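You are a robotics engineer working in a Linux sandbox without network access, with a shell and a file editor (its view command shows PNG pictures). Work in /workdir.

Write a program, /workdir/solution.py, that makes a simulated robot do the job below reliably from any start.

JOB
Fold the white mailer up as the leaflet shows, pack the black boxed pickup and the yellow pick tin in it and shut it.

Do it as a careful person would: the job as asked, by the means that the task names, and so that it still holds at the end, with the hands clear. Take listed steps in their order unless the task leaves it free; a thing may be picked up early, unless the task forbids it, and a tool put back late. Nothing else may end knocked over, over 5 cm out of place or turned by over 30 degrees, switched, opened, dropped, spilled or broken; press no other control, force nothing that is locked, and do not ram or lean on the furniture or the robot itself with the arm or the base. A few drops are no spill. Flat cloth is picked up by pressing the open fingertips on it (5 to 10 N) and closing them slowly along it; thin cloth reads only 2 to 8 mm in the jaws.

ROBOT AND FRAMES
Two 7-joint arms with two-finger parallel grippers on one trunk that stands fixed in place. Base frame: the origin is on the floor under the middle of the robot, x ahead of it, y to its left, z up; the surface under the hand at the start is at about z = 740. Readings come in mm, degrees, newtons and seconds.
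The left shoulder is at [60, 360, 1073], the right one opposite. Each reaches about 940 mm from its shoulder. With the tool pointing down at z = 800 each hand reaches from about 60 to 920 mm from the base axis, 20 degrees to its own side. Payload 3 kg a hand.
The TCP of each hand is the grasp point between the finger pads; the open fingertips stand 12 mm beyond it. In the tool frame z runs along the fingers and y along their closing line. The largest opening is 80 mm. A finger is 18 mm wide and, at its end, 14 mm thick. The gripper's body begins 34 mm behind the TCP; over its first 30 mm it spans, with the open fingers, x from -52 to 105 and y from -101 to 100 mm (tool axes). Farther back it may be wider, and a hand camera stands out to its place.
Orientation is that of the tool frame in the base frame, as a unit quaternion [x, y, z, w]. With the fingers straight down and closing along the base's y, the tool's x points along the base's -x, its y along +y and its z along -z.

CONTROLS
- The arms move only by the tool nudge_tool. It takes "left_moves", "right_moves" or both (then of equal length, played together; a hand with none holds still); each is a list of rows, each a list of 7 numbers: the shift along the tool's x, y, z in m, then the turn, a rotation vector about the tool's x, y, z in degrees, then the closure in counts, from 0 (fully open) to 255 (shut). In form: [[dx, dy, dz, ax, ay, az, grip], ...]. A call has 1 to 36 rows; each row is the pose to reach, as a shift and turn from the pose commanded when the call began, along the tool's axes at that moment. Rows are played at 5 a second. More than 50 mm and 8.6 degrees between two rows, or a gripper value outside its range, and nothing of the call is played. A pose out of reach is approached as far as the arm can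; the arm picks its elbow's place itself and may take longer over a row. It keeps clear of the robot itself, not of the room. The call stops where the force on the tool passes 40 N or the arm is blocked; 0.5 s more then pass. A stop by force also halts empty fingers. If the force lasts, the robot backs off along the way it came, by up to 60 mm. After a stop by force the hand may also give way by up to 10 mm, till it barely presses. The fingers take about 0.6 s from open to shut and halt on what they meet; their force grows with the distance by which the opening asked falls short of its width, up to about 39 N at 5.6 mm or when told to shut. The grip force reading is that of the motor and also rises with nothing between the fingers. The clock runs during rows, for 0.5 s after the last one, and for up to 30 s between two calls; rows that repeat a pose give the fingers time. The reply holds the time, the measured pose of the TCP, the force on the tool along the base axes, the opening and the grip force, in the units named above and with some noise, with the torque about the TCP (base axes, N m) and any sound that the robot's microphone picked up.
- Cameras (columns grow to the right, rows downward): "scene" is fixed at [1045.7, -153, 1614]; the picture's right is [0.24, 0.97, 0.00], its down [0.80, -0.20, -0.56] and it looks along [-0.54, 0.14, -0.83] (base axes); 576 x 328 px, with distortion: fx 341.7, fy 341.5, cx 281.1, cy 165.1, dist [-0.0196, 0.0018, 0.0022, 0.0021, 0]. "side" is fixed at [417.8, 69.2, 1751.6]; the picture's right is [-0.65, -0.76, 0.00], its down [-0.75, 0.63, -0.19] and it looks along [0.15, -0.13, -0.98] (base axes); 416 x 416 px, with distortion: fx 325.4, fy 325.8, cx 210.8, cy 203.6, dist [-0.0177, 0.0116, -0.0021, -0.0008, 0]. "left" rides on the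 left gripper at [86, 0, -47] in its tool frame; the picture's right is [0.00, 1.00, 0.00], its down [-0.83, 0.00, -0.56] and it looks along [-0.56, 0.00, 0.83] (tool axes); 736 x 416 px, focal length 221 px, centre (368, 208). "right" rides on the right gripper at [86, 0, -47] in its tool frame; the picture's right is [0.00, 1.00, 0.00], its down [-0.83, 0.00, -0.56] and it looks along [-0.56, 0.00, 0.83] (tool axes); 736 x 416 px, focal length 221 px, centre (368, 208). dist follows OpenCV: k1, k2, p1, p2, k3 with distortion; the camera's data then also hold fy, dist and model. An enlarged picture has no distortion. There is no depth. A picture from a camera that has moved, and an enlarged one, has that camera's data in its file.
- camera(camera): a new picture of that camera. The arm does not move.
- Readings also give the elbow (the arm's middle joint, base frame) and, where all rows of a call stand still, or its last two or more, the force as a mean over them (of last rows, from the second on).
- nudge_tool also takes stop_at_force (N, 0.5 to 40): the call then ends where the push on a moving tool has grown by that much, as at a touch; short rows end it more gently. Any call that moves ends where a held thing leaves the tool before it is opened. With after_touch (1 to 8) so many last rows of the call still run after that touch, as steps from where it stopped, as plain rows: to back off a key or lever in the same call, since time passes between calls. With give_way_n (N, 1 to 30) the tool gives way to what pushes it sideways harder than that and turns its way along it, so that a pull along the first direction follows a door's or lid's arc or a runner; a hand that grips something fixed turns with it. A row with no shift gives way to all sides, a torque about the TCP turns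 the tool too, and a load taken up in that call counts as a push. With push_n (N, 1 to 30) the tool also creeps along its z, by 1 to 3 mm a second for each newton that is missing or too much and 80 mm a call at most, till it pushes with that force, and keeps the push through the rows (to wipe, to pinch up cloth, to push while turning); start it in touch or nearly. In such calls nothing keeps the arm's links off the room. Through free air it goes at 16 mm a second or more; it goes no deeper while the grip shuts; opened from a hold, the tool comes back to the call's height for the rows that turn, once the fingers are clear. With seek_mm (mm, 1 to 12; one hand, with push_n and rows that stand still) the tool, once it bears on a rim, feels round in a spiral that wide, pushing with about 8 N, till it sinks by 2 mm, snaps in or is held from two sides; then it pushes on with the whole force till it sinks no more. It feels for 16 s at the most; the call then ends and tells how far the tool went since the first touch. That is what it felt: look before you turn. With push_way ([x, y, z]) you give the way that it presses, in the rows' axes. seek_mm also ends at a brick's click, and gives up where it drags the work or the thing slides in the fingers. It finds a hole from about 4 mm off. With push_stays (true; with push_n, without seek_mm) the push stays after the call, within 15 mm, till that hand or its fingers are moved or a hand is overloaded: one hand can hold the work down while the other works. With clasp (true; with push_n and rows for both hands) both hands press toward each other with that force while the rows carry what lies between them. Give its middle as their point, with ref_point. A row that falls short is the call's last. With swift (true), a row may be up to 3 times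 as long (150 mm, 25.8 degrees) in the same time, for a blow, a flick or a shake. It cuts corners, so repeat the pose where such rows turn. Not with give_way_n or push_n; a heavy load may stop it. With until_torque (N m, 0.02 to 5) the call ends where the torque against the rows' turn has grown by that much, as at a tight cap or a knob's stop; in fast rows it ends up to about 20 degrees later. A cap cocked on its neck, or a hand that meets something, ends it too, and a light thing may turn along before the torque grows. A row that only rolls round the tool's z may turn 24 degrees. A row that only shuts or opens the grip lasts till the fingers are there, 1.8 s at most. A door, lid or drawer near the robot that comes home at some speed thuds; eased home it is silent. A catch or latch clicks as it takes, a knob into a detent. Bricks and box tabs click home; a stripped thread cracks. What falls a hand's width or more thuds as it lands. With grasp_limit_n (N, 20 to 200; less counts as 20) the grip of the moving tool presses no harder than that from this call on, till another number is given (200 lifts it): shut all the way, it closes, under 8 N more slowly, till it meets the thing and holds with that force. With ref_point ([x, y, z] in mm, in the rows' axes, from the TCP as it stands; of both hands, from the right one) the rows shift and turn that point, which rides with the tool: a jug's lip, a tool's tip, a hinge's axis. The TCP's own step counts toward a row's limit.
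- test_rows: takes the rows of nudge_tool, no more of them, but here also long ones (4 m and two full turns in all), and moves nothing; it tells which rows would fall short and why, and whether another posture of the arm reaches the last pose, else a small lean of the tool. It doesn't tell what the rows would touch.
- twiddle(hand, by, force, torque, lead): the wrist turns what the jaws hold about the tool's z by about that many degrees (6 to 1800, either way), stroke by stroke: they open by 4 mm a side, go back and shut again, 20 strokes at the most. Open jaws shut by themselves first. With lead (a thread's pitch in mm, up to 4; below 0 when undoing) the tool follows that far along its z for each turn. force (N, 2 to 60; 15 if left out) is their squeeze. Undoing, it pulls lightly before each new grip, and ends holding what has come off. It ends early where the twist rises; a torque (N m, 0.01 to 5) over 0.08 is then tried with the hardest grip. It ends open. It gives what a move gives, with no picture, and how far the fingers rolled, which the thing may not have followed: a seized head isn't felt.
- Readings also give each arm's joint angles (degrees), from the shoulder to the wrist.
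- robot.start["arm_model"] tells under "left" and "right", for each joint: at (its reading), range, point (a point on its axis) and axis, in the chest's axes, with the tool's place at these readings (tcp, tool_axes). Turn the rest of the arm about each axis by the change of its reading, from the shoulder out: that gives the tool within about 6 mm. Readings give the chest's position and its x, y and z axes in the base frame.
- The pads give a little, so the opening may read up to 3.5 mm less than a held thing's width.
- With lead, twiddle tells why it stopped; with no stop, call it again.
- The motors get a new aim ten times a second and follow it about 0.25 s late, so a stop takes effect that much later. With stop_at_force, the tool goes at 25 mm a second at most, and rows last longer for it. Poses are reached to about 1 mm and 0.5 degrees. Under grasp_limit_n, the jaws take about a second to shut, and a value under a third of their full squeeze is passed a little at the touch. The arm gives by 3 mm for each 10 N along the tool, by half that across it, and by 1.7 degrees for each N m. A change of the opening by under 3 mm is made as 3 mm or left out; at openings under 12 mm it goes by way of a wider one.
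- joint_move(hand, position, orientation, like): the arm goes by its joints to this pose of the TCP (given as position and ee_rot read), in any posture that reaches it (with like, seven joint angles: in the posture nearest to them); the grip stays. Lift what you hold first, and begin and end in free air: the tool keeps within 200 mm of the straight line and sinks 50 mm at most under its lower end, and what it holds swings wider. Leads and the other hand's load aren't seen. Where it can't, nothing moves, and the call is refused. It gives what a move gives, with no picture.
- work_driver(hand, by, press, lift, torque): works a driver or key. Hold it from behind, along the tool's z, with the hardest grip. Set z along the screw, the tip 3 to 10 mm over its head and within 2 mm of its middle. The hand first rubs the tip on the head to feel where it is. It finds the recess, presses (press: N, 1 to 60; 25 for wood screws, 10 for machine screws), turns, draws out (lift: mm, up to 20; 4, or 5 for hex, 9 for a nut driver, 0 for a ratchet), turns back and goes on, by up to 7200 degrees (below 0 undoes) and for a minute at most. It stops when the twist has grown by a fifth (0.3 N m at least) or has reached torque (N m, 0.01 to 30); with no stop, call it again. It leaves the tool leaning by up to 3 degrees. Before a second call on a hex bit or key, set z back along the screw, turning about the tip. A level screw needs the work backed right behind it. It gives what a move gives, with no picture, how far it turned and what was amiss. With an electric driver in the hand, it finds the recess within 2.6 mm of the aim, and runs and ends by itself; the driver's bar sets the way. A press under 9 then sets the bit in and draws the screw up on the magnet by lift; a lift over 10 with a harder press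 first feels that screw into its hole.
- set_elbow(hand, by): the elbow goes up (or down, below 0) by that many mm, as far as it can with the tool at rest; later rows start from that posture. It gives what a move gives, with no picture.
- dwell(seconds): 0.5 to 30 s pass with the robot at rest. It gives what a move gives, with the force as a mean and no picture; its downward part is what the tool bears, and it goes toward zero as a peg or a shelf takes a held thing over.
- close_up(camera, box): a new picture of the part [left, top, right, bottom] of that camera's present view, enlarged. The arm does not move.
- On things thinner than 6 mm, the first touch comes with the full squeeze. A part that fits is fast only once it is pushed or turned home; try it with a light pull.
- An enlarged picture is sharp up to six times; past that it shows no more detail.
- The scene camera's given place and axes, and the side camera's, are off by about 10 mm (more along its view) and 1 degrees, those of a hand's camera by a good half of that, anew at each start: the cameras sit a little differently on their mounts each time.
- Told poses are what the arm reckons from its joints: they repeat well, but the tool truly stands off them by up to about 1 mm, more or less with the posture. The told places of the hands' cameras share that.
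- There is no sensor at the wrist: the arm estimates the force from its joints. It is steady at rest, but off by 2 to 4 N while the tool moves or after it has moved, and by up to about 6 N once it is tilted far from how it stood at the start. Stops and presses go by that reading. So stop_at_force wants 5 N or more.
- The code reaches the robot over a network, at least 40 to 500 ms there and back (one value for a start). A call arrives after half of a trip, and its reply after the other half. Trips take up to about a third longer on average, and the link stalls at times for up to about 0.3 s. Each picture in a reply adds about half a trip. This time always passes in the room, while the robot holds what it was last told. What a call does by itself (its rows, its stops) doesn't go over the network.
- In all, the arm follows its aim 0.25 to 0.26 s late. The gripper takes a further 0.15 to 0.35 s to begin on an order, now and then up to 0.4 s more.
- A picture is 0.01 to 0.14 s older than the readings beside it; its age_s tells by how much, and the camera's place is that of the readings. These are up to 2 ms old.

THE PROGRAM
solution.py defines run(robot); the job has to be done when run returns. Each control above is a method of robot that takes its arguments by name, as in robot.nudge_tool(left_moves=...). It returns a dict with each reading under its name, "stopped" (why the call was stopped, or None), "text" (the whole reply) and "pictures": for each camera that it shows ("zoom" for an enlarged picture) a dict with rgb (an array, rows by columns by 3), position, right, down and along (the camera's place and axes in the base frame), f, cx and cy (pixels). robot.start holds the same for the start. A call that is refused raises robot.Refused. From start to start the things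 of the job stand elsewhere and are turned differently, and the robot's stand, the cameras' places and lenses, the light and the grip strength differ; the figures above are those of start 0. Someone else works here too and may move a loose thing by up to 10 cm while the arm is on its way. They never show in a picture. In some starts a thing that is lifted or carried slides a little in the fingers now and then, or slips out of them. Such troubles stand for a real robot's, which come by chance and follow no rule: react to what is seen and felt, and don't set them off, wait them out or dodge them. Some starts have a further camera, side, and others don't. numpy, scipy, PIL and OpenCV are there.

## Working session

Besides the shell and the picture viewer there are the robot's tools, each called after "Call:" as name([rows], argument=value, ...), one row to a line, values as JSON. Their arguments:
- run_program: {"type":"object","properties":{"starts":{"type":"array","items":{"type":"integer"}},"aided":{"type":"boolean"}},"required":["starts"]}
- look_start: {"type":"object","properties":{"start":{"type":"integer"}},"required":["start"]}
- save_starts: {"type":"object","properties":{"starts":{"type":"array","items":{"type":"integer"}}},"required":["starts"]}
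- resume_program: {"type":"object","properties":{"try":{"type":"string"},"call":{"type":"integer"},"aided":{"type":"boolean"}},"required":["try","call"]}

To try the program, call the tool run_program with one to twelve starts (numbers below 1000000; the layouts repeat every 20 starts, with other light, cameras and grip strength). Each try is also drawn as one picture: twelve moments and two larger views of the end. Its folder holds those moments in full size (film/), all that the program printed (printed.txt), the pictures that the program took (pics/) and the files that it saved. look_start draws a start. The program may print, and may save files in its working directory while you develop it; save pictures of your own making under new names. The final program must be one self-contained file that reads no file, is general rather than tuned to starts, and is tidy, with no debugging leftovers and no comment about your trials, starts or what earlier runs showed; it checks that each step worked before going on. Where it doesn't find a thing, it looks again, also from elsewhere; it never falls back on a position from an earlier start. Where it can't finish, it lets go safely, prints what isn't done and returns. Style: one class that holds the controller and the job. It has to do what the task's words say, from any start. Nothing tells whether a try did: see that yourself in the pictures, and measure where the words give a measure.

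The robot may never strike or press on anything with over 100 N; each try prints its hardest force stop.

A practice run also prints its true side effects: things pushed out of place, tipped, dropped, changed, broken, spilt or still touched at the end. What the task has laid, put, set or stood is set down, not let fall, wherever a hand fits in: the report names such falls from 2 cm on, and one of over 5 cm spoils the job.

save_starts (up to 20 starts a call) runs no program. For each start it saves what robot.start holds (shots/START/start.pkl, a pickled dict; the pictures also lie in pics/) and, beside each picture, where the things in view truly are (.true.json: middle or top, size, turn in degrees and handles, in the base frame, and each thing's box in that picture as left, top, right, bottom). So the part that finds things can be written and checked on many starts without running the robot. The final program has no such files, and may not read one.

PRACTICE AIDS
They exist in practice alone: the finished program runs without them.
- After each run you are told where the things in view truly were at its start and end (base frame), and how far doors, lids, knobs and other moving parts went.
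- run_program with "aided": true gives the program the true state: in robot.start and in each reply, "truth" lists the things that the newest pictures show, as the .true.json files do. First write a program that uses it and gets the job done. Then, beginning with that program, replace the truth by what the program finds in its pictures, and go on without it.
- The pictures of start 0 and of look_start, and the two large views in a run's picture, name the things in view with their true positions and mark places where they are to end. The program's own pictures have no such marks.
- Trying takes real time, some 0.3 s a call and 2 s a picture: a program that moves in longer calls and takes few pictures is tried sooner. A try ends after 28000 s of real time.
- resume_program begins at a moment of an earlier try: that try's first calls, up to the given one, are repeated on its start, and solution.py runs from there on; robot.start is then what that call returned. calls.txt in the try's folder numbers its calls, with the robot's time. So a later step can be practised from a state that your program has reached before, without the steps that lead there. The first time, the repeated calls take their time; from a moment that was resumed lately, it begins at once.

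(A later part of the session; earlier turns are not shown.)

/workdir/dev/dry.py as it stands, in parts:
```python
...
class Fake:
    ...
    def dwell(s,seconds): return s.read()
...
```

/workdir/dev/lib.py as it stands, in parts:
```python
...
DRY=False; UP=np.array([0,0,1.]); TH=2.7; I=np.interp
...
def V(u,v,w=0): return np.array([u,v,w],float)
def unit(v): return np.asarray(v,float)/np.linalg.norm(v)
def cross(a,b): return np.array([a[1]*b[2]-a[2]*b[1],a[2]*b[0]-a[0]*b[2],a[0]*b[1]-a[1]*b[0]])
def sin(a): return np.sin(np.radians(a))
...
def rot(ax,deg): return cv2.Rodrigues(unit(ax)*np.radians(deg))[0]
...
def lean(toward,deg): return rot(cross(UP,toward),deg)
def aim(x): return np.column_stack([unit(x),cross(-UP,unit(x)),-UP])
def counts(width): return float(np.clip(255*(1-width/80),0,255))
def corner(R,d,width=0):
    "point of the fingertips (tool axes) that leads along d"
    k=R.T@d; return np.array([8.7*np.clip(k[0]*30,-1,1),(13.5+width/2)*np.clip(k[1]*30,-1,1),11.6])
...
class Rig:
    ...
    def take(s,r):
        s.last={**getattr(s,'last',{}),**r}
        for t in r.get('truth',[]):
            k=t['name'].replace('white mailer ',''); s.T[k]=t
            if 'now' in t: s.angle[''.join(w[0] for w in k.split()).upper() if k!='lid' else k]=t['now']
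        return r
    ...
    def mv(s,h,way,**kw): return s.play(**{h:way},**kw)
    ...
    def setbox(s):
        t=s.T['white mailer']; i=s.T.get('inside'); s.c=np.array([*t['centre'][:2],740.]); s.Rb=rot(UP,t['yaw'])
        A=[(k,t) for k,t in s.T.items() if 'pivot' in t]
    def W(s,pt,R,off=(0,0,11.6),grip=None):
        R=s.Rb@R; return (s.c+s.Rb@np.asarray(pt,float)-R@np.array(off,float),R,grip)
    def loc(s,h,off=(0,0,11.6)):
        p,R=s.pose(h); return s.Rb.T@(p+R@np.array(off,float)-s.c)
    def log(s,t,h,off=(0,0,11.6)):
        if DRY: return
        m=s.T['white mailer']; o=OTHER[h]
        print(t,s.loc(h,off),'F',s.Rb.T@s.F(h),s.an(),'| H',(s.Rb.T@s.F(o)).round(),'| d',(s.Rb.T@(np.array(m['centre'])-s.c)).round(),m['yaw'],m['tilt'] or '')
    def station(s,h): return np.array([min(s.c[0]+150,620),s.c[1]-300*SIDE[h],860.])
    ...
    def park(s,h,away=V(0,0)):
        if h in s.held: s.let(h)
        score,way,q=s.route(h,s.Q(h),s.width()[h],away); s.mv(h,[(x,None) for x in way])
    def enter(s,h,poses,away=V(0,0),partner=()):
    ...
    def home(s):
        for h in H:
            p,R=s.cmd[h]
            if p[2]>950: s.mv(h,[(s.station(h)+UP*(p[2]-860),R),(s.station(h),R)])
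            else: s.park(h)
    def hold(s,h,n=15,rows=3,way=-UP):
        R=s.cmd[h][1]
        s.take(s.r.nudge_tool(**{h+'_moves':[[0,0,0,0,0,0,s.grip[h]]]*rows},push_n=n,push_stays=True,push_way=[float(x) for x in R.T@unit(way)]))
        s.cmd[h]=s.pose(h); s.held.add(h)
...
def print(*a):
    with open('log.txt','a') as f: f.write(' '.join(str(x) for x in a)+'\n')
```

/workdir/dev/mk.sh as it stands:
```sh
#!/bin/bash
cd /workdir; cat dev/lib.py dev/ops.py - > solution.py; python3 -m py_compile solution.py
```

```bash
cd /workdir
cat > dev/ops.py <<'E'
class O(Rig):
    def press(s,h,pt,R,width,n=13,enter=True,**kw):
        off=V(0,0,11.6); g=counts(width)
        if enter: s.enter(h,[s.W(pt+10*UP,R,off,g)],**kw)
        else: s.mv(h,[s.W(pt+10*UP,R,off,g)])
        s.mv(h,[s.W(pt-3*UP,R,off,g)],step=2,stop_at_force=6)
        s.hold(h,n); s.log('press',h,off)
    def curl(s,h,o,e,L,x,turn):
        "one finger holds the card behind the crease at o, the other raises the flap of length L"
        R0=aim(x); sg=np.sign(R0[:,1]@e); W0=L+12; off=lambda w:V(0,-sg*(w/2+13.5),11.6)
        T=lambda pt,phi,w,g=None:s.W(pt,lean(-e,phi)@R0,off(w),counts(g or w))
        def lg(t): s.log(t+' w=%.1f g=%.0f'%(s.last[h+'_width'],s.last[h+'_grip_force']),h,off(s.last[h+'_width']))
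        P=o-22.5*e+TH*UP
        s.enter(h,[T(P+10*UP,-1.7,W0),T(P,turn,W0)])
        s.mv(h,[T(P-3*UP,-1.7,W0)],step=2,stop_at_force=6)
        P[2]=s.loc(h,off(W0))[2]-4.5; W1=W0-10; W2=W1-3.5; P1=P+5*e; P2=P1+1.75*e
        s.mv(h,[T(P,-1.7,W0)]*3+[T(P,-1.7,W0,W1)]*5,step=2); lg('close')
        s.mv(h,[T(P1,2,W1)]*2+[T(P1,2,W1,W2)]*5,astep=2); lg('more')
        s.mv(h,[T(P2-1.5*UP,15,W2),T(P2-1.5*UP,turn,W2),T(P2-1.5*UP,turn,W2)],astep=2.5); lg('turn')
        s.mv(h,[T(P2,turn*.5,W2),T(P2+7*UP,turn*.45,W2)]+[T(P2+7*UP,turn*.45,W2,W2+10)]*4,step=2.5,astep=3); lg('free')
        s.park(h)
    def liftpose(s,n,R0,pt,yaw=0,roll=0):
        off=corner(R0,-n); half=13.5 if abs(off[0])>1 else 8.7
        return s.W(pt+n*half*sin(abs(yaw))+UP*half*sin(abs(roll)),rot(UP,yaw)@rot(-n,roll)@R0,off,255)
    def lift(s,h,Q,n,R0,sg,then,cycles=3,push=2,**kw):
        "walk the edge at Q (outward normal n) up the side of the shut fingers"
        off=corner(R0,-n); half=13.5 if abs(off[0])>1 else 8.7
        T=lambda pt,yaw=0,roll=0:s.liftpose(n,R0,pt,yaw*sg,roll*sg)
        roll=np.degrees(np.arcsin(2.4/half))
        s.enter(h,[T(Q-10*n+12*UP),T(Q,7,-roll),T(Q,-7,-roll),*then],**kw)
        s.mv(h,[T(Q-10*n-2*UP)],step=2,stop_at_force=6); w0=s.loc(h,off)[2]-TH+0.9
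        s.mv(h,[T(Q-10*n+(w0+6)*UP),T(Q+5*n+(w0+6)*UP,7),T(Q+5*n+w0*UP,7)],step=5)
        s.mv(h,[T(Q-6*n+w0*UP,7)],step=1,stop_at_force=5)
        d=(s.loc(h,off)-Q)@n-half*sin(7)
        if DRY: d=0; w0=1
        Q=Q+d*n; s.log('w0 %.1f edge %.1f'%(w0,d),h,off)
        P=Q-push*n+w0*UP
        s.mv(h,[T(P,7),T(P,7)]); s.log('in',h,off)
        for i in range(cycles):
            s.mv(h,[T(P,7,-roll)]*2+[T(P,0,-roll),T(P,-7,-roll),T(P,-7,-roll),T(P,-7,0),T(P,-7,0),T(P,0),T(P,7),T(P,7)],astep=3.6); s.log('walk',h,off)
        return Q,w0
    def arc(s,Q,n,o,e,R0,a,over,tilt=0,push=0,yaw=0,w0=0):
        "finger against the flap (crease through o, direction e, edge point Q) standing at angle a"
        M=rot(cross(e,UP),a); hinge=o+UP*TH/2; E=hinge+M@(Q-hinge); d=M@e
        R=lean(n,tilt)@R0; off=corner(R0,-n); half=13.5 if abs(off[0])>1 else 8.7
        f=-R[:,2]; inward=I(a,[15,60],[1,0])*(M@n)-I(a,[15,60],[0,1])*(M@UP)
        pt=E-over*(f if a<90-tilt else d)-push*unit(inward)+w0*UP+n*half*sin(abs(yaw))
        return s.W(pt,rot(UP,yaw)@R,off,255)
    def sweep(s,h,f,stops,a0,L,off):
        for a in stops:
            s.mv(h,[f(x) for x in np.linspace(a0,a,int(abs(a-a0)*np.pi/180*L/(3 if a0<20 else 8))+2)[1:]]+[f(a)]*2); a0=a
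            s.log('arc%d'%a,h,off)
    def expect(s,**a):
        if DRY: s.angle.update(a)
    def b1(b,g,Q=None,w0=1):
        n=unit(V(17*g,49)); Q=V(95*g,203.9) if Q is None else Q
        return lambda a:b.arc(Q,n,V(0,54),V(0,1),aim(-n),a,10,0,I(a,[15,40],[2,1]),g*7,w0)
    def b2(b,g):
        n=V(0,1); o=V(0,54); R0=aim(-n); Q=V(-10*g,270)
        return lambda a:b.arc(Q,n,o,n,R0,a,I(a,[10,100,140],[20,20,24]),I(a,[100,140],[0,10]),I(a,[10,30],[-4,0]))
    def f2(b,g):
        n=V(0,-1); o=V(0,-54); R0=aim(V(g,0)); Q=V(-66*g,-112.5)
        return lambda a:b.arc(Q,n,o,n,R0,a,I(a,[12,30,70,110,165],[11,12,9,11,12]),I(a,[20,45,90,130],[0,15,5,18]),I(a,[12,30],[-4,2]),0,1)
    def back1(b,hh):
        h=OTHER[hh]; g=SIDE[h]
        b.press(hh,V(-10*g,-2,TH),aim(V(-g,0)),70,partner=[[b.b1(g)(a) for a in(0,20,44)]])
        n=unit(V(17*g,49)); o=V(0,54); R0=aim(-n); off=corner(R0,-n)
        Q,w0=b.lift(h,V(95*g,203.9),n,R0,g,[b.b1(g)(a) for a in(20,44)])
        b.sweep(h,b.b1(g,Q,w0),[8,15,30,46],4,150,off)
        f=lambda a:b.arc(Q,n,o,V(0,1),R0,a,10,0,-I(a,[10,44],[8,0]),0,w0)
        b.sweep(h,f,[10],46,150,off); b.expect(BW=17)
        b.park(h,away=V(25*g,10))
    def side_hold(b,hh):
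        g=SIDE[hh]; b.park(hh); f=b.b2(-g); b.setbox()
        b.press(hh,V(188*g,0,TH),aim(V(g,0)),68,n=15,partner=[[f(a) for a in(12,60,100,145)],[b.f2(-g)(a) for a in(12,90,140)]])
    def back2(b,hh):
        h=OTHER[hh]; g=SIDE[h]; off=corner(aim(V(0,-1)),V(0,-1)); f=b.b2(g)
        b.enter(h,[f(a) for a in(12,60,100,145)])
        b.sweep(h,f,[45,90,120,140,148],12,110,off)
        b.sweep(h,f,[110,62],145,60,off); b.expect(BW=70)
        b.park(h,away=V(0,10,30))
    def front2(b,hh):
        h=OTHER[hh]; g=SIDE[h]; n=V(0,-1); off=corner(aim(V(g,0)),-n); f=b.f2(g)
        b.enter(h,[f(a) for a in(12,90,140)])
        b.sweep(h,f,[30,48,90,130,50],12,58,off)
        b.sweep(h,f,[130],50,58,off); b.take(b.r.dwell(seconds=10)); b.sweep(h,f,[50],130,58,off)
        b.sweep(h,f,[140,50,148,50],50,58,off); b.expect(FW=75)
        b.park(h,away=V(0,-10))
E
sh dev/mk.sh <<'EOF'
def run(robot):
    b=O(robot); b.setbox(); b.home(); hh='left'
    b.curl('right',V(30,-54),V(0,-1),58.5,V(1,0),27); b.expect(FW=15); b.setbox()
    for f in(b.back1,b.side_hold,b.back2,b.front2): print('#',f.__name__); f(hh)
    b.park(hh)
    for h in H: g=SIDE[h]; b.setbox(); b.curl(h,V(147.3*g,0),V(g,0),63.4,V(0,-1),33)
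EOF
N=999 python3 dev/dry.py 8
sed -i "s/'| H',(s.Rb.T@s.F(o)).round(),/'| H%.0f'%s.F(o)[2],/" dev/lib.py; sed -i "s/'| H',(s.Rb.T@s.F(o)).round(),/'| H%.0f'%s.F(o)[2],/" solution.py
```

```text
8 t=224 calls=79 
   enter right mark 45 slack 22 sw 24 
     jm dev 51 low 816 [ -3.  11.   1. 141.  -0.  28.  -2.] [-72.  29.  65. 139. -47.  36. -55.] 
   # back1 
   enter left mark 55 slack 51 sw 24 
   enter right mark 43 slack 31 sw 39 
   ROUTE right 1 [100.5 217.4  29.8] 
   # side_hold 
   enter left mark 58 slack 31 sw 24 
   # back2 
   enter right mark 45 slack 19 sw 22 
   # front2 
   enter right mark 45 slack 29 sw 17 
   ROUTE right 2 [ -66.  -128.9   14.6] 
   enter left mark 45 slack 31 sw 19 
   enter right mark 43 slack 19 sw 26 
     jm dev 55 low 815 [-16.  10.  11. 149. -14.   7. -77.] [-74.  32.  67. 138. -47.  39.  34.] 16
```

```bash
cd /workdir && wc -l dev/*.py && cat dev/lib.py
```

```text
  159 dev/base.py
   11 dev/cam.py
   26 dev/dry.py
   12 dev/drysum.py
   38 dev/feas.py
   18 dev/fitk.py
   29 dev/glitch.py
   31 dev/keep.py
   23 dev/keep2.py
   17 dev/kin.py
  281 dev/lib.py
   23 dev/nulls.py
   88 dev/ops.py
   23 dev/rect.py
  779 total
import numpy as np, cv2, time, pickle
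from scipy.spatial.transform import Rotation as Rot
from scipy.optimize import least_squares
np.set_printoptions(precision=1,suppress=True,linewidth=160)
DRY=False; UP=np.array([0,0,1.]); TH=2.7; I=np.interp
H=('left','right'); OTHER={'left':'right','right':'left'}; SIDE={'left':-1,'right':1}; HANDOF={-1:'left',1:'right'}
def V(u,v,w=0): return np.array([u,v,w],float)
def unit(v): return np.asarray(v,float)/np.linalg.norm(v)
def cross(a,b): return np.array([a[1]*b[2]-a[2]*b[1],a[2]*b[0]-a[0]*b[2],a[0]*b[1]-a[1]*b[0]])
def sin(a): return np.sin(np.radians(a))
def cos(a): return np.cos(np.radians(a))
def rot(ax,deg): return cv2.Rodrigues(unit(ax)*np.radians(deg))[0]
def rotvec(R): return Rot.from_matrix(R).as_rotvec(degrees=True)
def lean(toward,deg): return rot(cross(UP,toward),deg)
def aim(x): return np.column_stack([unit(x),cross(-UP,unit(x)),-UP])
def counts(width): return float(np.clip(255*(1-width/80),0,255))
def corner(R,d,width=0):
    "point of the fingertips (tool axes) that leads along d"
    k=R.T@d; return np.array([8.7*np.clip(k[0]*30,-1,1),(13.5+width/2)*np.clip(k[1]*30,-1,1),11.6])
class Arm:
    def __init__(s,side):
        s.side=side; y=360.*side
        s.pt=np.array([[60,y,1073],[60,y,1073],[60,y,1389],[142.5,y,1389],[60,y,1773],[60,y,1773],[-28,y,1880.]])
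        s.ax=np.array([[0,0,-side],[0,1,0]]*3+[[0,0,-side]],float)
        s.tcp=np.array([-28,y,1980.]); s.rng=np.array([[-164,164],[-99,99],[-164,164],[6,174],[-164,164],[-33,179],[-209,119.]])
        L=np.linspace
        s.balls=[(3,L([142.5,y,1389],[60,y,1480],3),60),(4,L([60,y,1480],[60,y,1560],3),55),(4,L([60,y-side*60,1600],[60,y-side*85,1773],6),45),
                 (5,L([60,y,1773],[-28,y,1773],3),52),(5,L([-28,y,1735],[-28,y,1800],2),45),(6,L([-28,y,1830],[-28,y,1870],2),45)]
        s.rad=np.concatenate([[r]*len(p) for i,p,r in s.balls]); s.fore=np.concatenate([[i<5]*len(p) for i,p,r in s.balls])
    def fk(s,q,balls=False):
        R=np.eye(3); t=np.zeros(3); P=[]; A=[]; T=[]
        for pt,ax,a in zip(s.pt,s.ax,np.radians(q)):
            Ri=cv2.Rodrigues(ax*a)[0]; P.append(R@pt+t); A.append(R@ax); t=t+R@(pt-Ri@pt); R=R@Ri; T.append((R,t))
        if balls: return R@s.tcp+t,R,np.vstack([p@T[i][0].T+T[i][1] for i,p,r in s.balls])
        return R@s.tcp+t,R,np.array(P),np.array(A)
    def swivel(s,P):
        d=unit(P[4]-P[0]); e=P[3]-P[0]; up=unit(UP-d*d[2]); out=cross(up,d)*s.side
        return np.degrees(np.arctan2(e@out,e@up))
    def step(s,q,p1,R1):
        for _ in range(3):
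            p,R,P,A=s.fk(q); J=np.vstack([np.cross(A,p-P).T/1000,A.T*0.3])
            e=np.r_[(p1-p)/1000,0.3*cv2.Rodrigues(R1@R.T)[0].ravel()]
            if np.abs(e).max()<2e-4: break
            q=q+np.degrees(J.T@np.linalg.solve(J@J.T+1e-5*np.eye(6),e))
        return q
    def slack(s,q): return np.minimum(q-s.rng[:,0],s.rng[:,1]-q).min()
    def postures(s,p,R):
        "postures that reach a pose, from elbow up to elbow far out"
        az=np.degrees(np.arctan2(p[1]-s.pt[0,1],p[0]-60)); out=[]
        x0=s.pt[0]+V(500*cos(az),500*sin(az),-200); q=np.array([-az*s.side,20,0,125,0,35,0.]); a=s.fk(q)[:2]
        psi=np.degrees(np.arctan2(-R[1,0],-R[0,0])); q[6]=((psi-az)*s.side+225)%360-225; a=s.fk(q)[:2]
        for x in blend(a,(p,R),between(a,(p,R),80,20)): q=s.step(q,*x)
        q0=s.step(q,p,R)
        if np.linalg.norm(s.fk(q0)[0]-p)>2: return []
        for way in(1,-1):
            q=q0; prev=None
            for i in range(26):
                x,_,P,A=s.fk(q); sw=s.swivel(P); k=q.copy(); k[6]=(k[6]+225)%360-225
                if not -30<sw<80 and i: break
                if s.slack(k)>3 and -30<sw<80 and (not out or min(np.abs(k-o).max() for o,_ in out)>9): out.append((k,sw))
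                n=np.linalg.svd(np.vstack([np.cross(A,x-P).T/1000,A.T]))[2][-1]
                n*=np.sign(n@prev) if prev is not None else way*np.sign(n[0]); prev=n; q=s.step(q+14*n,p,R)
        return out
    def ik(s,p,R,swivel=10,margin=4):
        def f(q):
            x,Q,P,_=s.fk(q)
            return np.r_[x-p,4*rotvec(Q@R.T),0.03*(s.swivel(P)-swivel)]
        lo,hi=s.rng[:,0]+margin,s.rng[:,1]-margin
        az=np.degrees(np.arctan2(p[1]-s.pt[0,1],p[0]-60)); psi=np.degrees(np.arctan2(-R[1,0],-R[0,0]))
        q7=((psi-az)*s.side+225)%360-225; best=None
        for j5,j7 in((0,q7),(-50,q7+50),(50,q7-50),(-50,q7+410),(50,q7-410)):
            q=np.array([-az*s.side-swivel,25,swivel,135,j5,35,j7])
            r=least_squares(f,np.clip(q,lo+1,hi-1),bounds=(lo,hi),max_nfev=40,xtol=1e-4,ftol=1e-4)
            e=np.linalg.norm(r.fun[:6]); c=e*20+abs(r.fun[6])/0.03+0.3*abs(r.x[4])+2*np.maximum(0,25-np.minimum(r.x-lo,hi-r.x)).sum()
            if best is None or c<best[0]: best=(c,r.x,e)
            if c<25: break
        return best[1:]
ARM={'left':Arm(1),'right':Arm(-1)}
HAND=np.array([[-20,20,-103,103,-100,-34],[-32,32,-100,100,-112,-85],[-53,-20,-18,18,-82,-42],[72,112,-15,15,-82,-46],[20,72,-10,10,-95,-70],[-40,40,-40,40,-260,-100],[-25,25,40,90,-155,-115]],float)
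def boxes(width):
    w=width/2
    return np.vstack([HAND,[[-10,10,w,w+22,-34,-10],[-10,10,-w-22,-w,-34,-10],[-8.7,8.7,w,w+13.5,-10,11.6],[-8.7,8.7,-w-13.5,-w,-10,11.6]]])
_pts={}
def boxpts(width):
    if round(width) not in _pts:
        out=[]
        for b in boxes(round(width)):
            g=np.stack(np.meshgrid(*[np.linspace(b[2*i],b[2*i+1],max(2,int((b[2*i+1]-b[2*i])/16)+1)) for i in range(3)],indexing='ij'),-1).reshape(-1,3)
            out.append(g[(np.isclose(g,b[::2])|np.isclose(g,b[1::2])).sum(1)>=2])
        _pts[round(width)]=np.vstack(out)
    return _pts[round(width)]
def sdf(B,X):
    d=np.maximum(B[:,::2]-X[:,None],X[:,None]-B[:,1::2])
    return (np.linalg.norm(np.maximum(d,0),axis=2)+np.minimum(d.max(2),0)).min(1)
def gaps(q,width):
    "hand to hand, forearm to the other arm"
    F={h:ARM[h].fk(q[h],True) for h in H}; hh=fa=200
    if np.linalg.norm(F['left'][0]-F['right'][0])>520: return hh,fa
    for h in H:
        o=OTHER[h]; p,R,S=F[h]; po,Ro,So=F[o]; A=ARM[h]
        hh=min(hh,sdf(boxes(width[o]),(boxpts(width[h])@R.T+p-po)@Ro).min())
        fa=min(fa,(sdf(HAND[:5],(S[A.fore]-po)@Ro)-A.rad[A.fore]).min()+10,(np.linalg.norm(S[A.fore][:,None]-So,axis=2)-A.rad[A.fore][:,None]-A.rad).min())
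    return hh,fa
def follow(h,poses):
    "each posture at the first pose, carried through the others"
    A=ARM[h]; out=[]
    for q,sw in A.postures(*poses[0][:2]):
        qs=[q]; ok=True
        for a,b in zip(poses,poses[1:]):
            for x in blend(a,b,between(a,b,60,15)): q=A.step(q,*x)
            qs.append(q); ok&=np.linalg.norm(A.fk(q)[0]-b[0])<2
        if ok: out.append((min(A.slack(k) for k in qs),sw,qs,[A.fk(k,True) for k in qs]))
    return out
def fore(a,b):
    A=ARM['left']; m=999
    for (p,R,S),(po,Ro,So) in((a,b),(b,a)):
        m=min(m,(sdf(HAND[:5],(S[A.fore]-po)@Ro)-A.rad[A.fore]).min()+10,(np.linalg.norm(S[A.fore][:,None]-So,axis=2)-A.rad[A.fore][:,None]-A.rad).min())
    return m
def rate(option,others):
    slack,sw,qs,F=option; gap=min(fore(x,others[i if len(others)==len(F) else -1]) for i,x in enumerate(F))
    return min(gap-25,3*(slack-4),45)-0.1*abs(sw-20)
def mirror(poly,su=1,sv=1): return [(su*u,sv*v) for u,v in poly]
def both(half): return half+mirror(half[::-1],-1)
def bothv(half): return half+mirror(half[::-1],1,-1)
EAR=[(85,57),(130.5,57),(134.5,61),(134.5,96),(110,109),(85,111)]
PANELS={'base':(None,0,V(0,0),both([(88,-54),(88,54)])),
 'FW':('base',54,V(0,-1),both([(0,-102),(7.4,-105.1),(10.5,-112.5),(85.2,-112.5),(85.2,-54)])),
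 'BW':('base',54,V(0,1),both([(85.2,54),(85.2,113)])),
 'lid':('BW',113,V(0,1),both([(77.4,113),(77.4,217)])),
 'TF':('lid',217,V(0,1),both([(72.3,217),(72.3,245),(69,257.5),(59.8,266.7),(47.3,270)]))}
for sg,c in((-1,'L'),(1,'R')):
    e=V(sg,0)
    PANELS.update({c+'FE':('FW',85,e,mirror(EAR,sg,-1)),c+'BE':('BW',85,e,mirror(EAR,sg)),
     c+'LW':('lid',77.4,e,mirror([(77.4,114),(88,116),(100,125),(110,135),(126.5,158),(126.5,193),(77.4,210)],sg)),
     c+'OW':('base',88,e,mirror(bothv([(88,55.3),(147.3,55.3)]),sg)),c+'WT':(c+'OW',147.3,e,mirror(bothv([(147.3,51.3),(154.3,51.3)]),sg)),
     c+'IW':(c+'WT',154.3,e,mirror(bothv([(154.3,51.3),(210.7,48.3)]),sg))})
def frames(angle):
    T={'base':(np.eye(3),np.zeros(3))}
    for k,(par,d,e,poly) in PANELS.items():
        if par: R,t=T[par]; M=rot(cross(e,UP),angle.get(k,0)); o=d*e+UP*TH/2; T[k]=(R@M,t+R@(o-M@o))
    return T
def fill(poly,step=9):
    P=np.array(poly,float); out=[np.linspace(a,b,int(np.linalg.norm(b-a)/step*1.5)+2)[:-1] for a,b in zip(P,np.roll(P,-1,0))]
    g=np.stack(np.meshgrid(*[np.arange(P[:,i].min()+step/2,P[:,i].max(),step*1.5) for i in(0,1)]),-1).reshape(-1,2)
    out.append(g[[cv2.pointPolygonTest(P.astype(np.float32),tuple(x),False)>0 for x in g]].reshape(-1,2))
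    X=np.vstack(out); return np.c_[X,np.full(len(X),TH/2)]
DOTS={k:fill(v[3]) for k,v in PANELS.items()}
def cloud(angle,skip=()):
    T=frames(angle); return np.vstack([DOTS[k]@T[k][0].T+T[k][1] for k in PANELS if k not in skip])
def between(a,b,step=45,astep=8):
    rv=rotvec(a[1].T@b[1]); return int(max(1,np.ceil(np.linalg.norm(b[0]-a[0])/step-1e-6),np.ceil(np.linalg.norm(rv)/astep-1e-6)))
def blend(a,b,n):
    rv=np.radians(rotvec(a[1].T@b[1]))
    return [(a[0]+(b[0]-a[0])*f,a[1]@cv2.Rodrigues(rv*f)[0]) for f in np.arange(1,n+1)/n]
class Rig:
    def __init__(s,robot):
        s.r=robot; s.T={}; s.angle={}; s.take(robot.start)
        if 'left_position' not in s.last: s.take(robot.dwell(seconds=0.5))
        s.cmd={h:s.pose(h) for h in H}; s.grip={h:counts(s.last[h+'_width']) if s.last[h+'_width']>4 else 255 for h in H}; s.held=set()
    def take(s,r):
        s.last={**getattr(s,'last',{}),**r}
        for t in r.get('truth',[]):
            k=t['name'].replace('white mailer ',''); s.T[k]=t
            if 'now' in t: s.angle[''.join(w[0] for w in k.split()).upper() if k!='lid' else k]=t['now']
        return r
    def pose(s,h): return np.array(s.last[h+'_position'],float),Rot.from_quat(s.last[h+'_ee_rot']).as_matrix()
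    def F(s,h): return np.array(s.last[h+'_force'])
    def Q(s,h): return np.array(s.last[h+'_joint angles'],float)
    def q(s,h): return '%s sw=%.0f'%(s.Q(h).round(),ARM[h].swivel(ARM[h].fk(s.Q(h))[2]))
    def width(s): return {h:80*(1-s.grip[h]/255) for h in H}
    def an(s): return ' '.join('%s=%.0f'%(k,v) if abs(v)>10 else '%s=%.1f'%(k,v) for k,v in sorted(s.angle.items()) if abs(v)>0.45)
    def play(s,step=45,astep=8,left=None,right=None,**kw):
        W={h:w for h,w in(('left',left),('right',right)) if w}; P={h:[] for h in W}; at={h:s.cmd[h] for h in W}
        for i in range(len(next(iter(W.values())))):
            to={h:(np.array(w[i][0],float),at[h][1] if w[i][1] is None else w[i][1]) for h,w in W.items()}
            n=max(between(at[h],to[h],step,astep) for h in W)
            for h,w in W.items():
                if len(w[i])>2 and w[i][2] is not None: s.grip[h]=w[i][2]
                P[h]+=[(*x,s.grip[h]) for x in blend(at[h],to[h],n)]
            at=to
        N=len(P[h]); k=0; q={h:s.Q(h) for h in H}; worst=np.array([200.,200,200])
        for i in range(N):
            for h in P: q[h]=ARM[h].step(q[h],*P[h][i][:2])
            if i%2==0 or i==N-1: worst=np.minimum(worst,[*gaps(q,s.width()),min(ARM[h].slack(q[h]) for h in P)])
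        if (worst<[5,25,3]).any(): print('TIGHT hands %.0f forearm %.0f joints %.0f'%tuple(worst),*[(h,s.Rb.T@(P[h][-1][0]-s.c)) for h in P])
        if worst[0]<-3 and not DRY: raise RuntimeError('hands would collide')
        while k<N:
            args={}; m=min(36,N-k)
            for h in P:
                for j in range(m):
                    if np.linalg.norm(rotvec(s.cmd[h][1].T@P[h][k+j][1]))>150: m=j; break
            for h in P:
                p0,R0=s.cmd[h]
                args[h+'_moves']=[[*map(float,R0.T@(p-p0)/1000),*map(float,rotvec(R0.T@R)),g] for p,R,g in P[h][k:k+m]]
            s.take(s.r.nudge_tool(**args,**kw)); k+=m
            short=[l for l in s.last['text'].split('\n') if 'out of reach' in l]
            if short: print('SHORT',short[0][-90:],s.q('left'),s.q('right')); raise RuntimeError('short')
            why=s.last['stopped']
            if why and 'as much as was asked' not in why:
                print('STOP',why[:110])
                if not kw.get('stop_at_force'): raise RuntimeError('stop')
            for h in P: s.cmd[h]=s.pose(h) if why or 'push_n' in kw else P[h][k-1][:2]
            if why: break
        return s.last
    def mv(s,h,way,**kw): return s.play(**{h:way},**kw)
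    def pic(s,name,cam,box=None):
        if DRY: return
        r=s.take(s.r.close_up(camera=cam,box=box) if box else s.r.camera(camera=cam))
        pic=r['pictures']['zoom' if box else cam]
        if name: cv2.imwrite(name+'.png',pic['rgb'][:,:,::-1])
        return pic
    def zoom(s,name,cam='scene',at=V(0,20,50),half=170):
        if DRY: return
        p=s.pic(None,cam); d=s.c+s.Rb@at-p['position']; z=d@p['along']; x,y,r=p['cx']+p['f']*(d@p['right'])/z,p['cy']+p['f']*(d@p['down'])/z,p['f']*half/z
        hh,ww=p['rgb'].shape[:2]
        return s.pic(name,cam,[int(max(0,x-r*1.3)),int(max(0,y-r)),int(min(ww,x+r*1.3)),int(min(hh,y+r))])
    def setbox(s):
        t=s.T['white mailer']; i=s.T.get('inside'); s.c=np.array([*t['centre'][:2],740.]); s.Rb=rot(UP,t['yaw'])
        A=[(k,t) for k,t in s.T.items() if 'pivot' in t]
    def W(s,pt,R,off=(0,0,11.6),grip=None):
        R=s.Rb@R; return (s.c+s.Rb@np.asarray(pt,float)-R@np.array(off,float),R,grip)
    def loc(s,h,off=(0,0,11.6)):
        p,R=s.pose(h); return s.Rb.T@(p+R@np.array(off,float)-s.c)
    def log(s,t,h,off=(0,0,11.6)):
        if DRY: return
        m=s.T['white mailer']; o=OTHER[h]
        print(t,s.loc(h,off),'F',s.Rb.T@s.F(h),s.an(),'| H%.0f'%s.F(o)[2],'| d',(s.Rb.T@(np.array(m['centre'])-s.c)).round(),m['yaw'],m['tilt'] or '')
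    def station(s,h): return np.array([min(s.c[0]+150,620),s.c[1]-300*SIDE[h],860.])
    def route(s,h,q,width,away,back=False):
        "a clear way from posture q to the station; with back, one that also leads back to q"
        A=ARM[h]; p,R=A.fk(q)[:2]; st=s.station(h); X=cloud(s.angle)@s.Rb.T+s.c; X=X[X[:,2]>748]; B=boxes(width)
        Q={OTHER[h]:s.Q(OTHER[h])}; W={**s.width(),h:width}; best=None; a=p+s.Rb@away
        for rise in(90,45,150,230,300):
            for side in(V(0,0),V(0,-SIDE[h]*120),s.Rb@V(SIDE[h]*120,0),s.Rb@V(SIDE[h]*80,-80),s.Rb@V(SIDE[h]*200,0),s.Rb@V(SIDE[h]*300,0)):
                b=np.array([a[0],a[1],max(a[2],740+rise)]); c=b+side
                way=[a,b,c,np.array([st[0],st[1],max(c[2],st[2])]),st]; k=q; cost=0
                path=[z for x,y in zip([p]+way,way) for z,_ in blend((x,R),(y,R),between((x,R),(y,R),30))]
                for z in path:
                    k=Q[h]=A.step(k,z,R); hh,fa=gaps(Q,W); far=np.clip(np.linalg.norm(z-p)/60,0,1)
                    card=sdf(B,(X-z)@R).min() if len(X) and z[2]<1000 else 99
                    cost=max(cost,far*-min(hh-10*far,fa-30,2*(A.slack(k)-4),card-8*far+2))
                    if best and cost>=best[0]: break
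                else:
                    for e in(-1.5,1.5)*back:
                        j=k+e*np.array([1,0,-1,0,0,0,0])
                        for z in path[::-1]+[p]: j=A.step(j,z,R)
                        cost=max(cost,np.abs(j-q).max()-8)
                    if best is None or cost<best[0]: best=(cost,way,k)
                if best[0]<=0.5: return best
        print('ROUTE',h,'%.0f'%best[0],s.Rb.T@(p-s.c)); return best
    def park(s,h,away=V(0,0)):
        if h in s.held: s.let(h)
        score,way,q=s.route(h,s.Q(h),s.width()[h],away); s.mv(h,[(x,None) for x in way])
    def enter(s,h,poses,away=V(0,0),partner=()):
        "bring a hand to the first pose, in a posture that suits the others and what the other hand does meanwhile"
        p,R,g=poses[0]; o=OTHER[h]; options=follow(h,poses)
        if not options: raise RuntimeError('no posture')
        if partner:
            jobs=[follow(o,x) for x in partner]
            marks=[min(max([rate(x,a[3][-1:]) for x in job],default=-99) for job in jobs)+0.3*min(3*(a[0]-4),45)-0.1*abs(a[1]-20) for a in options]
        else: marks=[rate(a,[ARM[o].fk(s.Q(o),True)]) for a in options]
        a=options[int(np.argmax(marks))]; q=a[2][0]; print('enter',h,'mark %.0f slack %.0f sw %.0f'%(max(marks),a[0],a[1]))
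        score,way,q=s.route(h,q,80*(1-g/255),away,True)
        Z=np.array([ARM[h].fk(k)[0] for k in np.linspace(s.Q(h),q,12)])
        if np.linalg.norm(Z-way[-1],axis=1).max()>50: print('  jm dev %.0f low %.0f'%(np.linalg.norm(Z-way[-1],axis=1).max(),Z[:,2].min()),s.Q(h).round(),q.round())
        s.take(s.r.joint_move(hand=h,position=[float(x) for x in way[-1]],orientation=[float(x) for x in Rot.from_matrix(R).as_quat()],like=[float(x) for x in q]))
        s.cmd[h]=(way[-1],R); s.mv(h,[(x,R,g) for x in way[-2::-1]+[p]])
        if np.abs(s.Q(h)-a[2][0]).max()>8: print('POSTURE',s.Q(h).round(),a[2][0].round())
    def home(s):
        for h in H:
            p,R=s.cmd[h]
            if p[2]>950: s.mv(h,[(s.station(h)+UP*(p[2]-860),R),(s.station(h),R)])
            else: s.park(h)
    def hold(s,h,n=15,rows=3,way=-UP):
        R=s.cmd[h][1]
        s.take(s.r.nudge_tool(**{h+'_moves':[[0,0,0,0,0,0,s.grip[h]]]*rows},push_n=n,push_stays=True,push_way=[float(x) for x in R.T@unit(way)]))
        s.cmd[h]=s.pose(h); s.held.add(h)
    def let(s,h,up=14):
        p,R=s.cmd[h]; s.mv(h,[(p+up*UP,R)]*3,step=5); s.cmd[h]=s.pose(h); s.held.discard(h)
def print(*a):
    with open('log.txt','a') as f: f.write(' '.join(str(x) for x in a)+'\n')
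```

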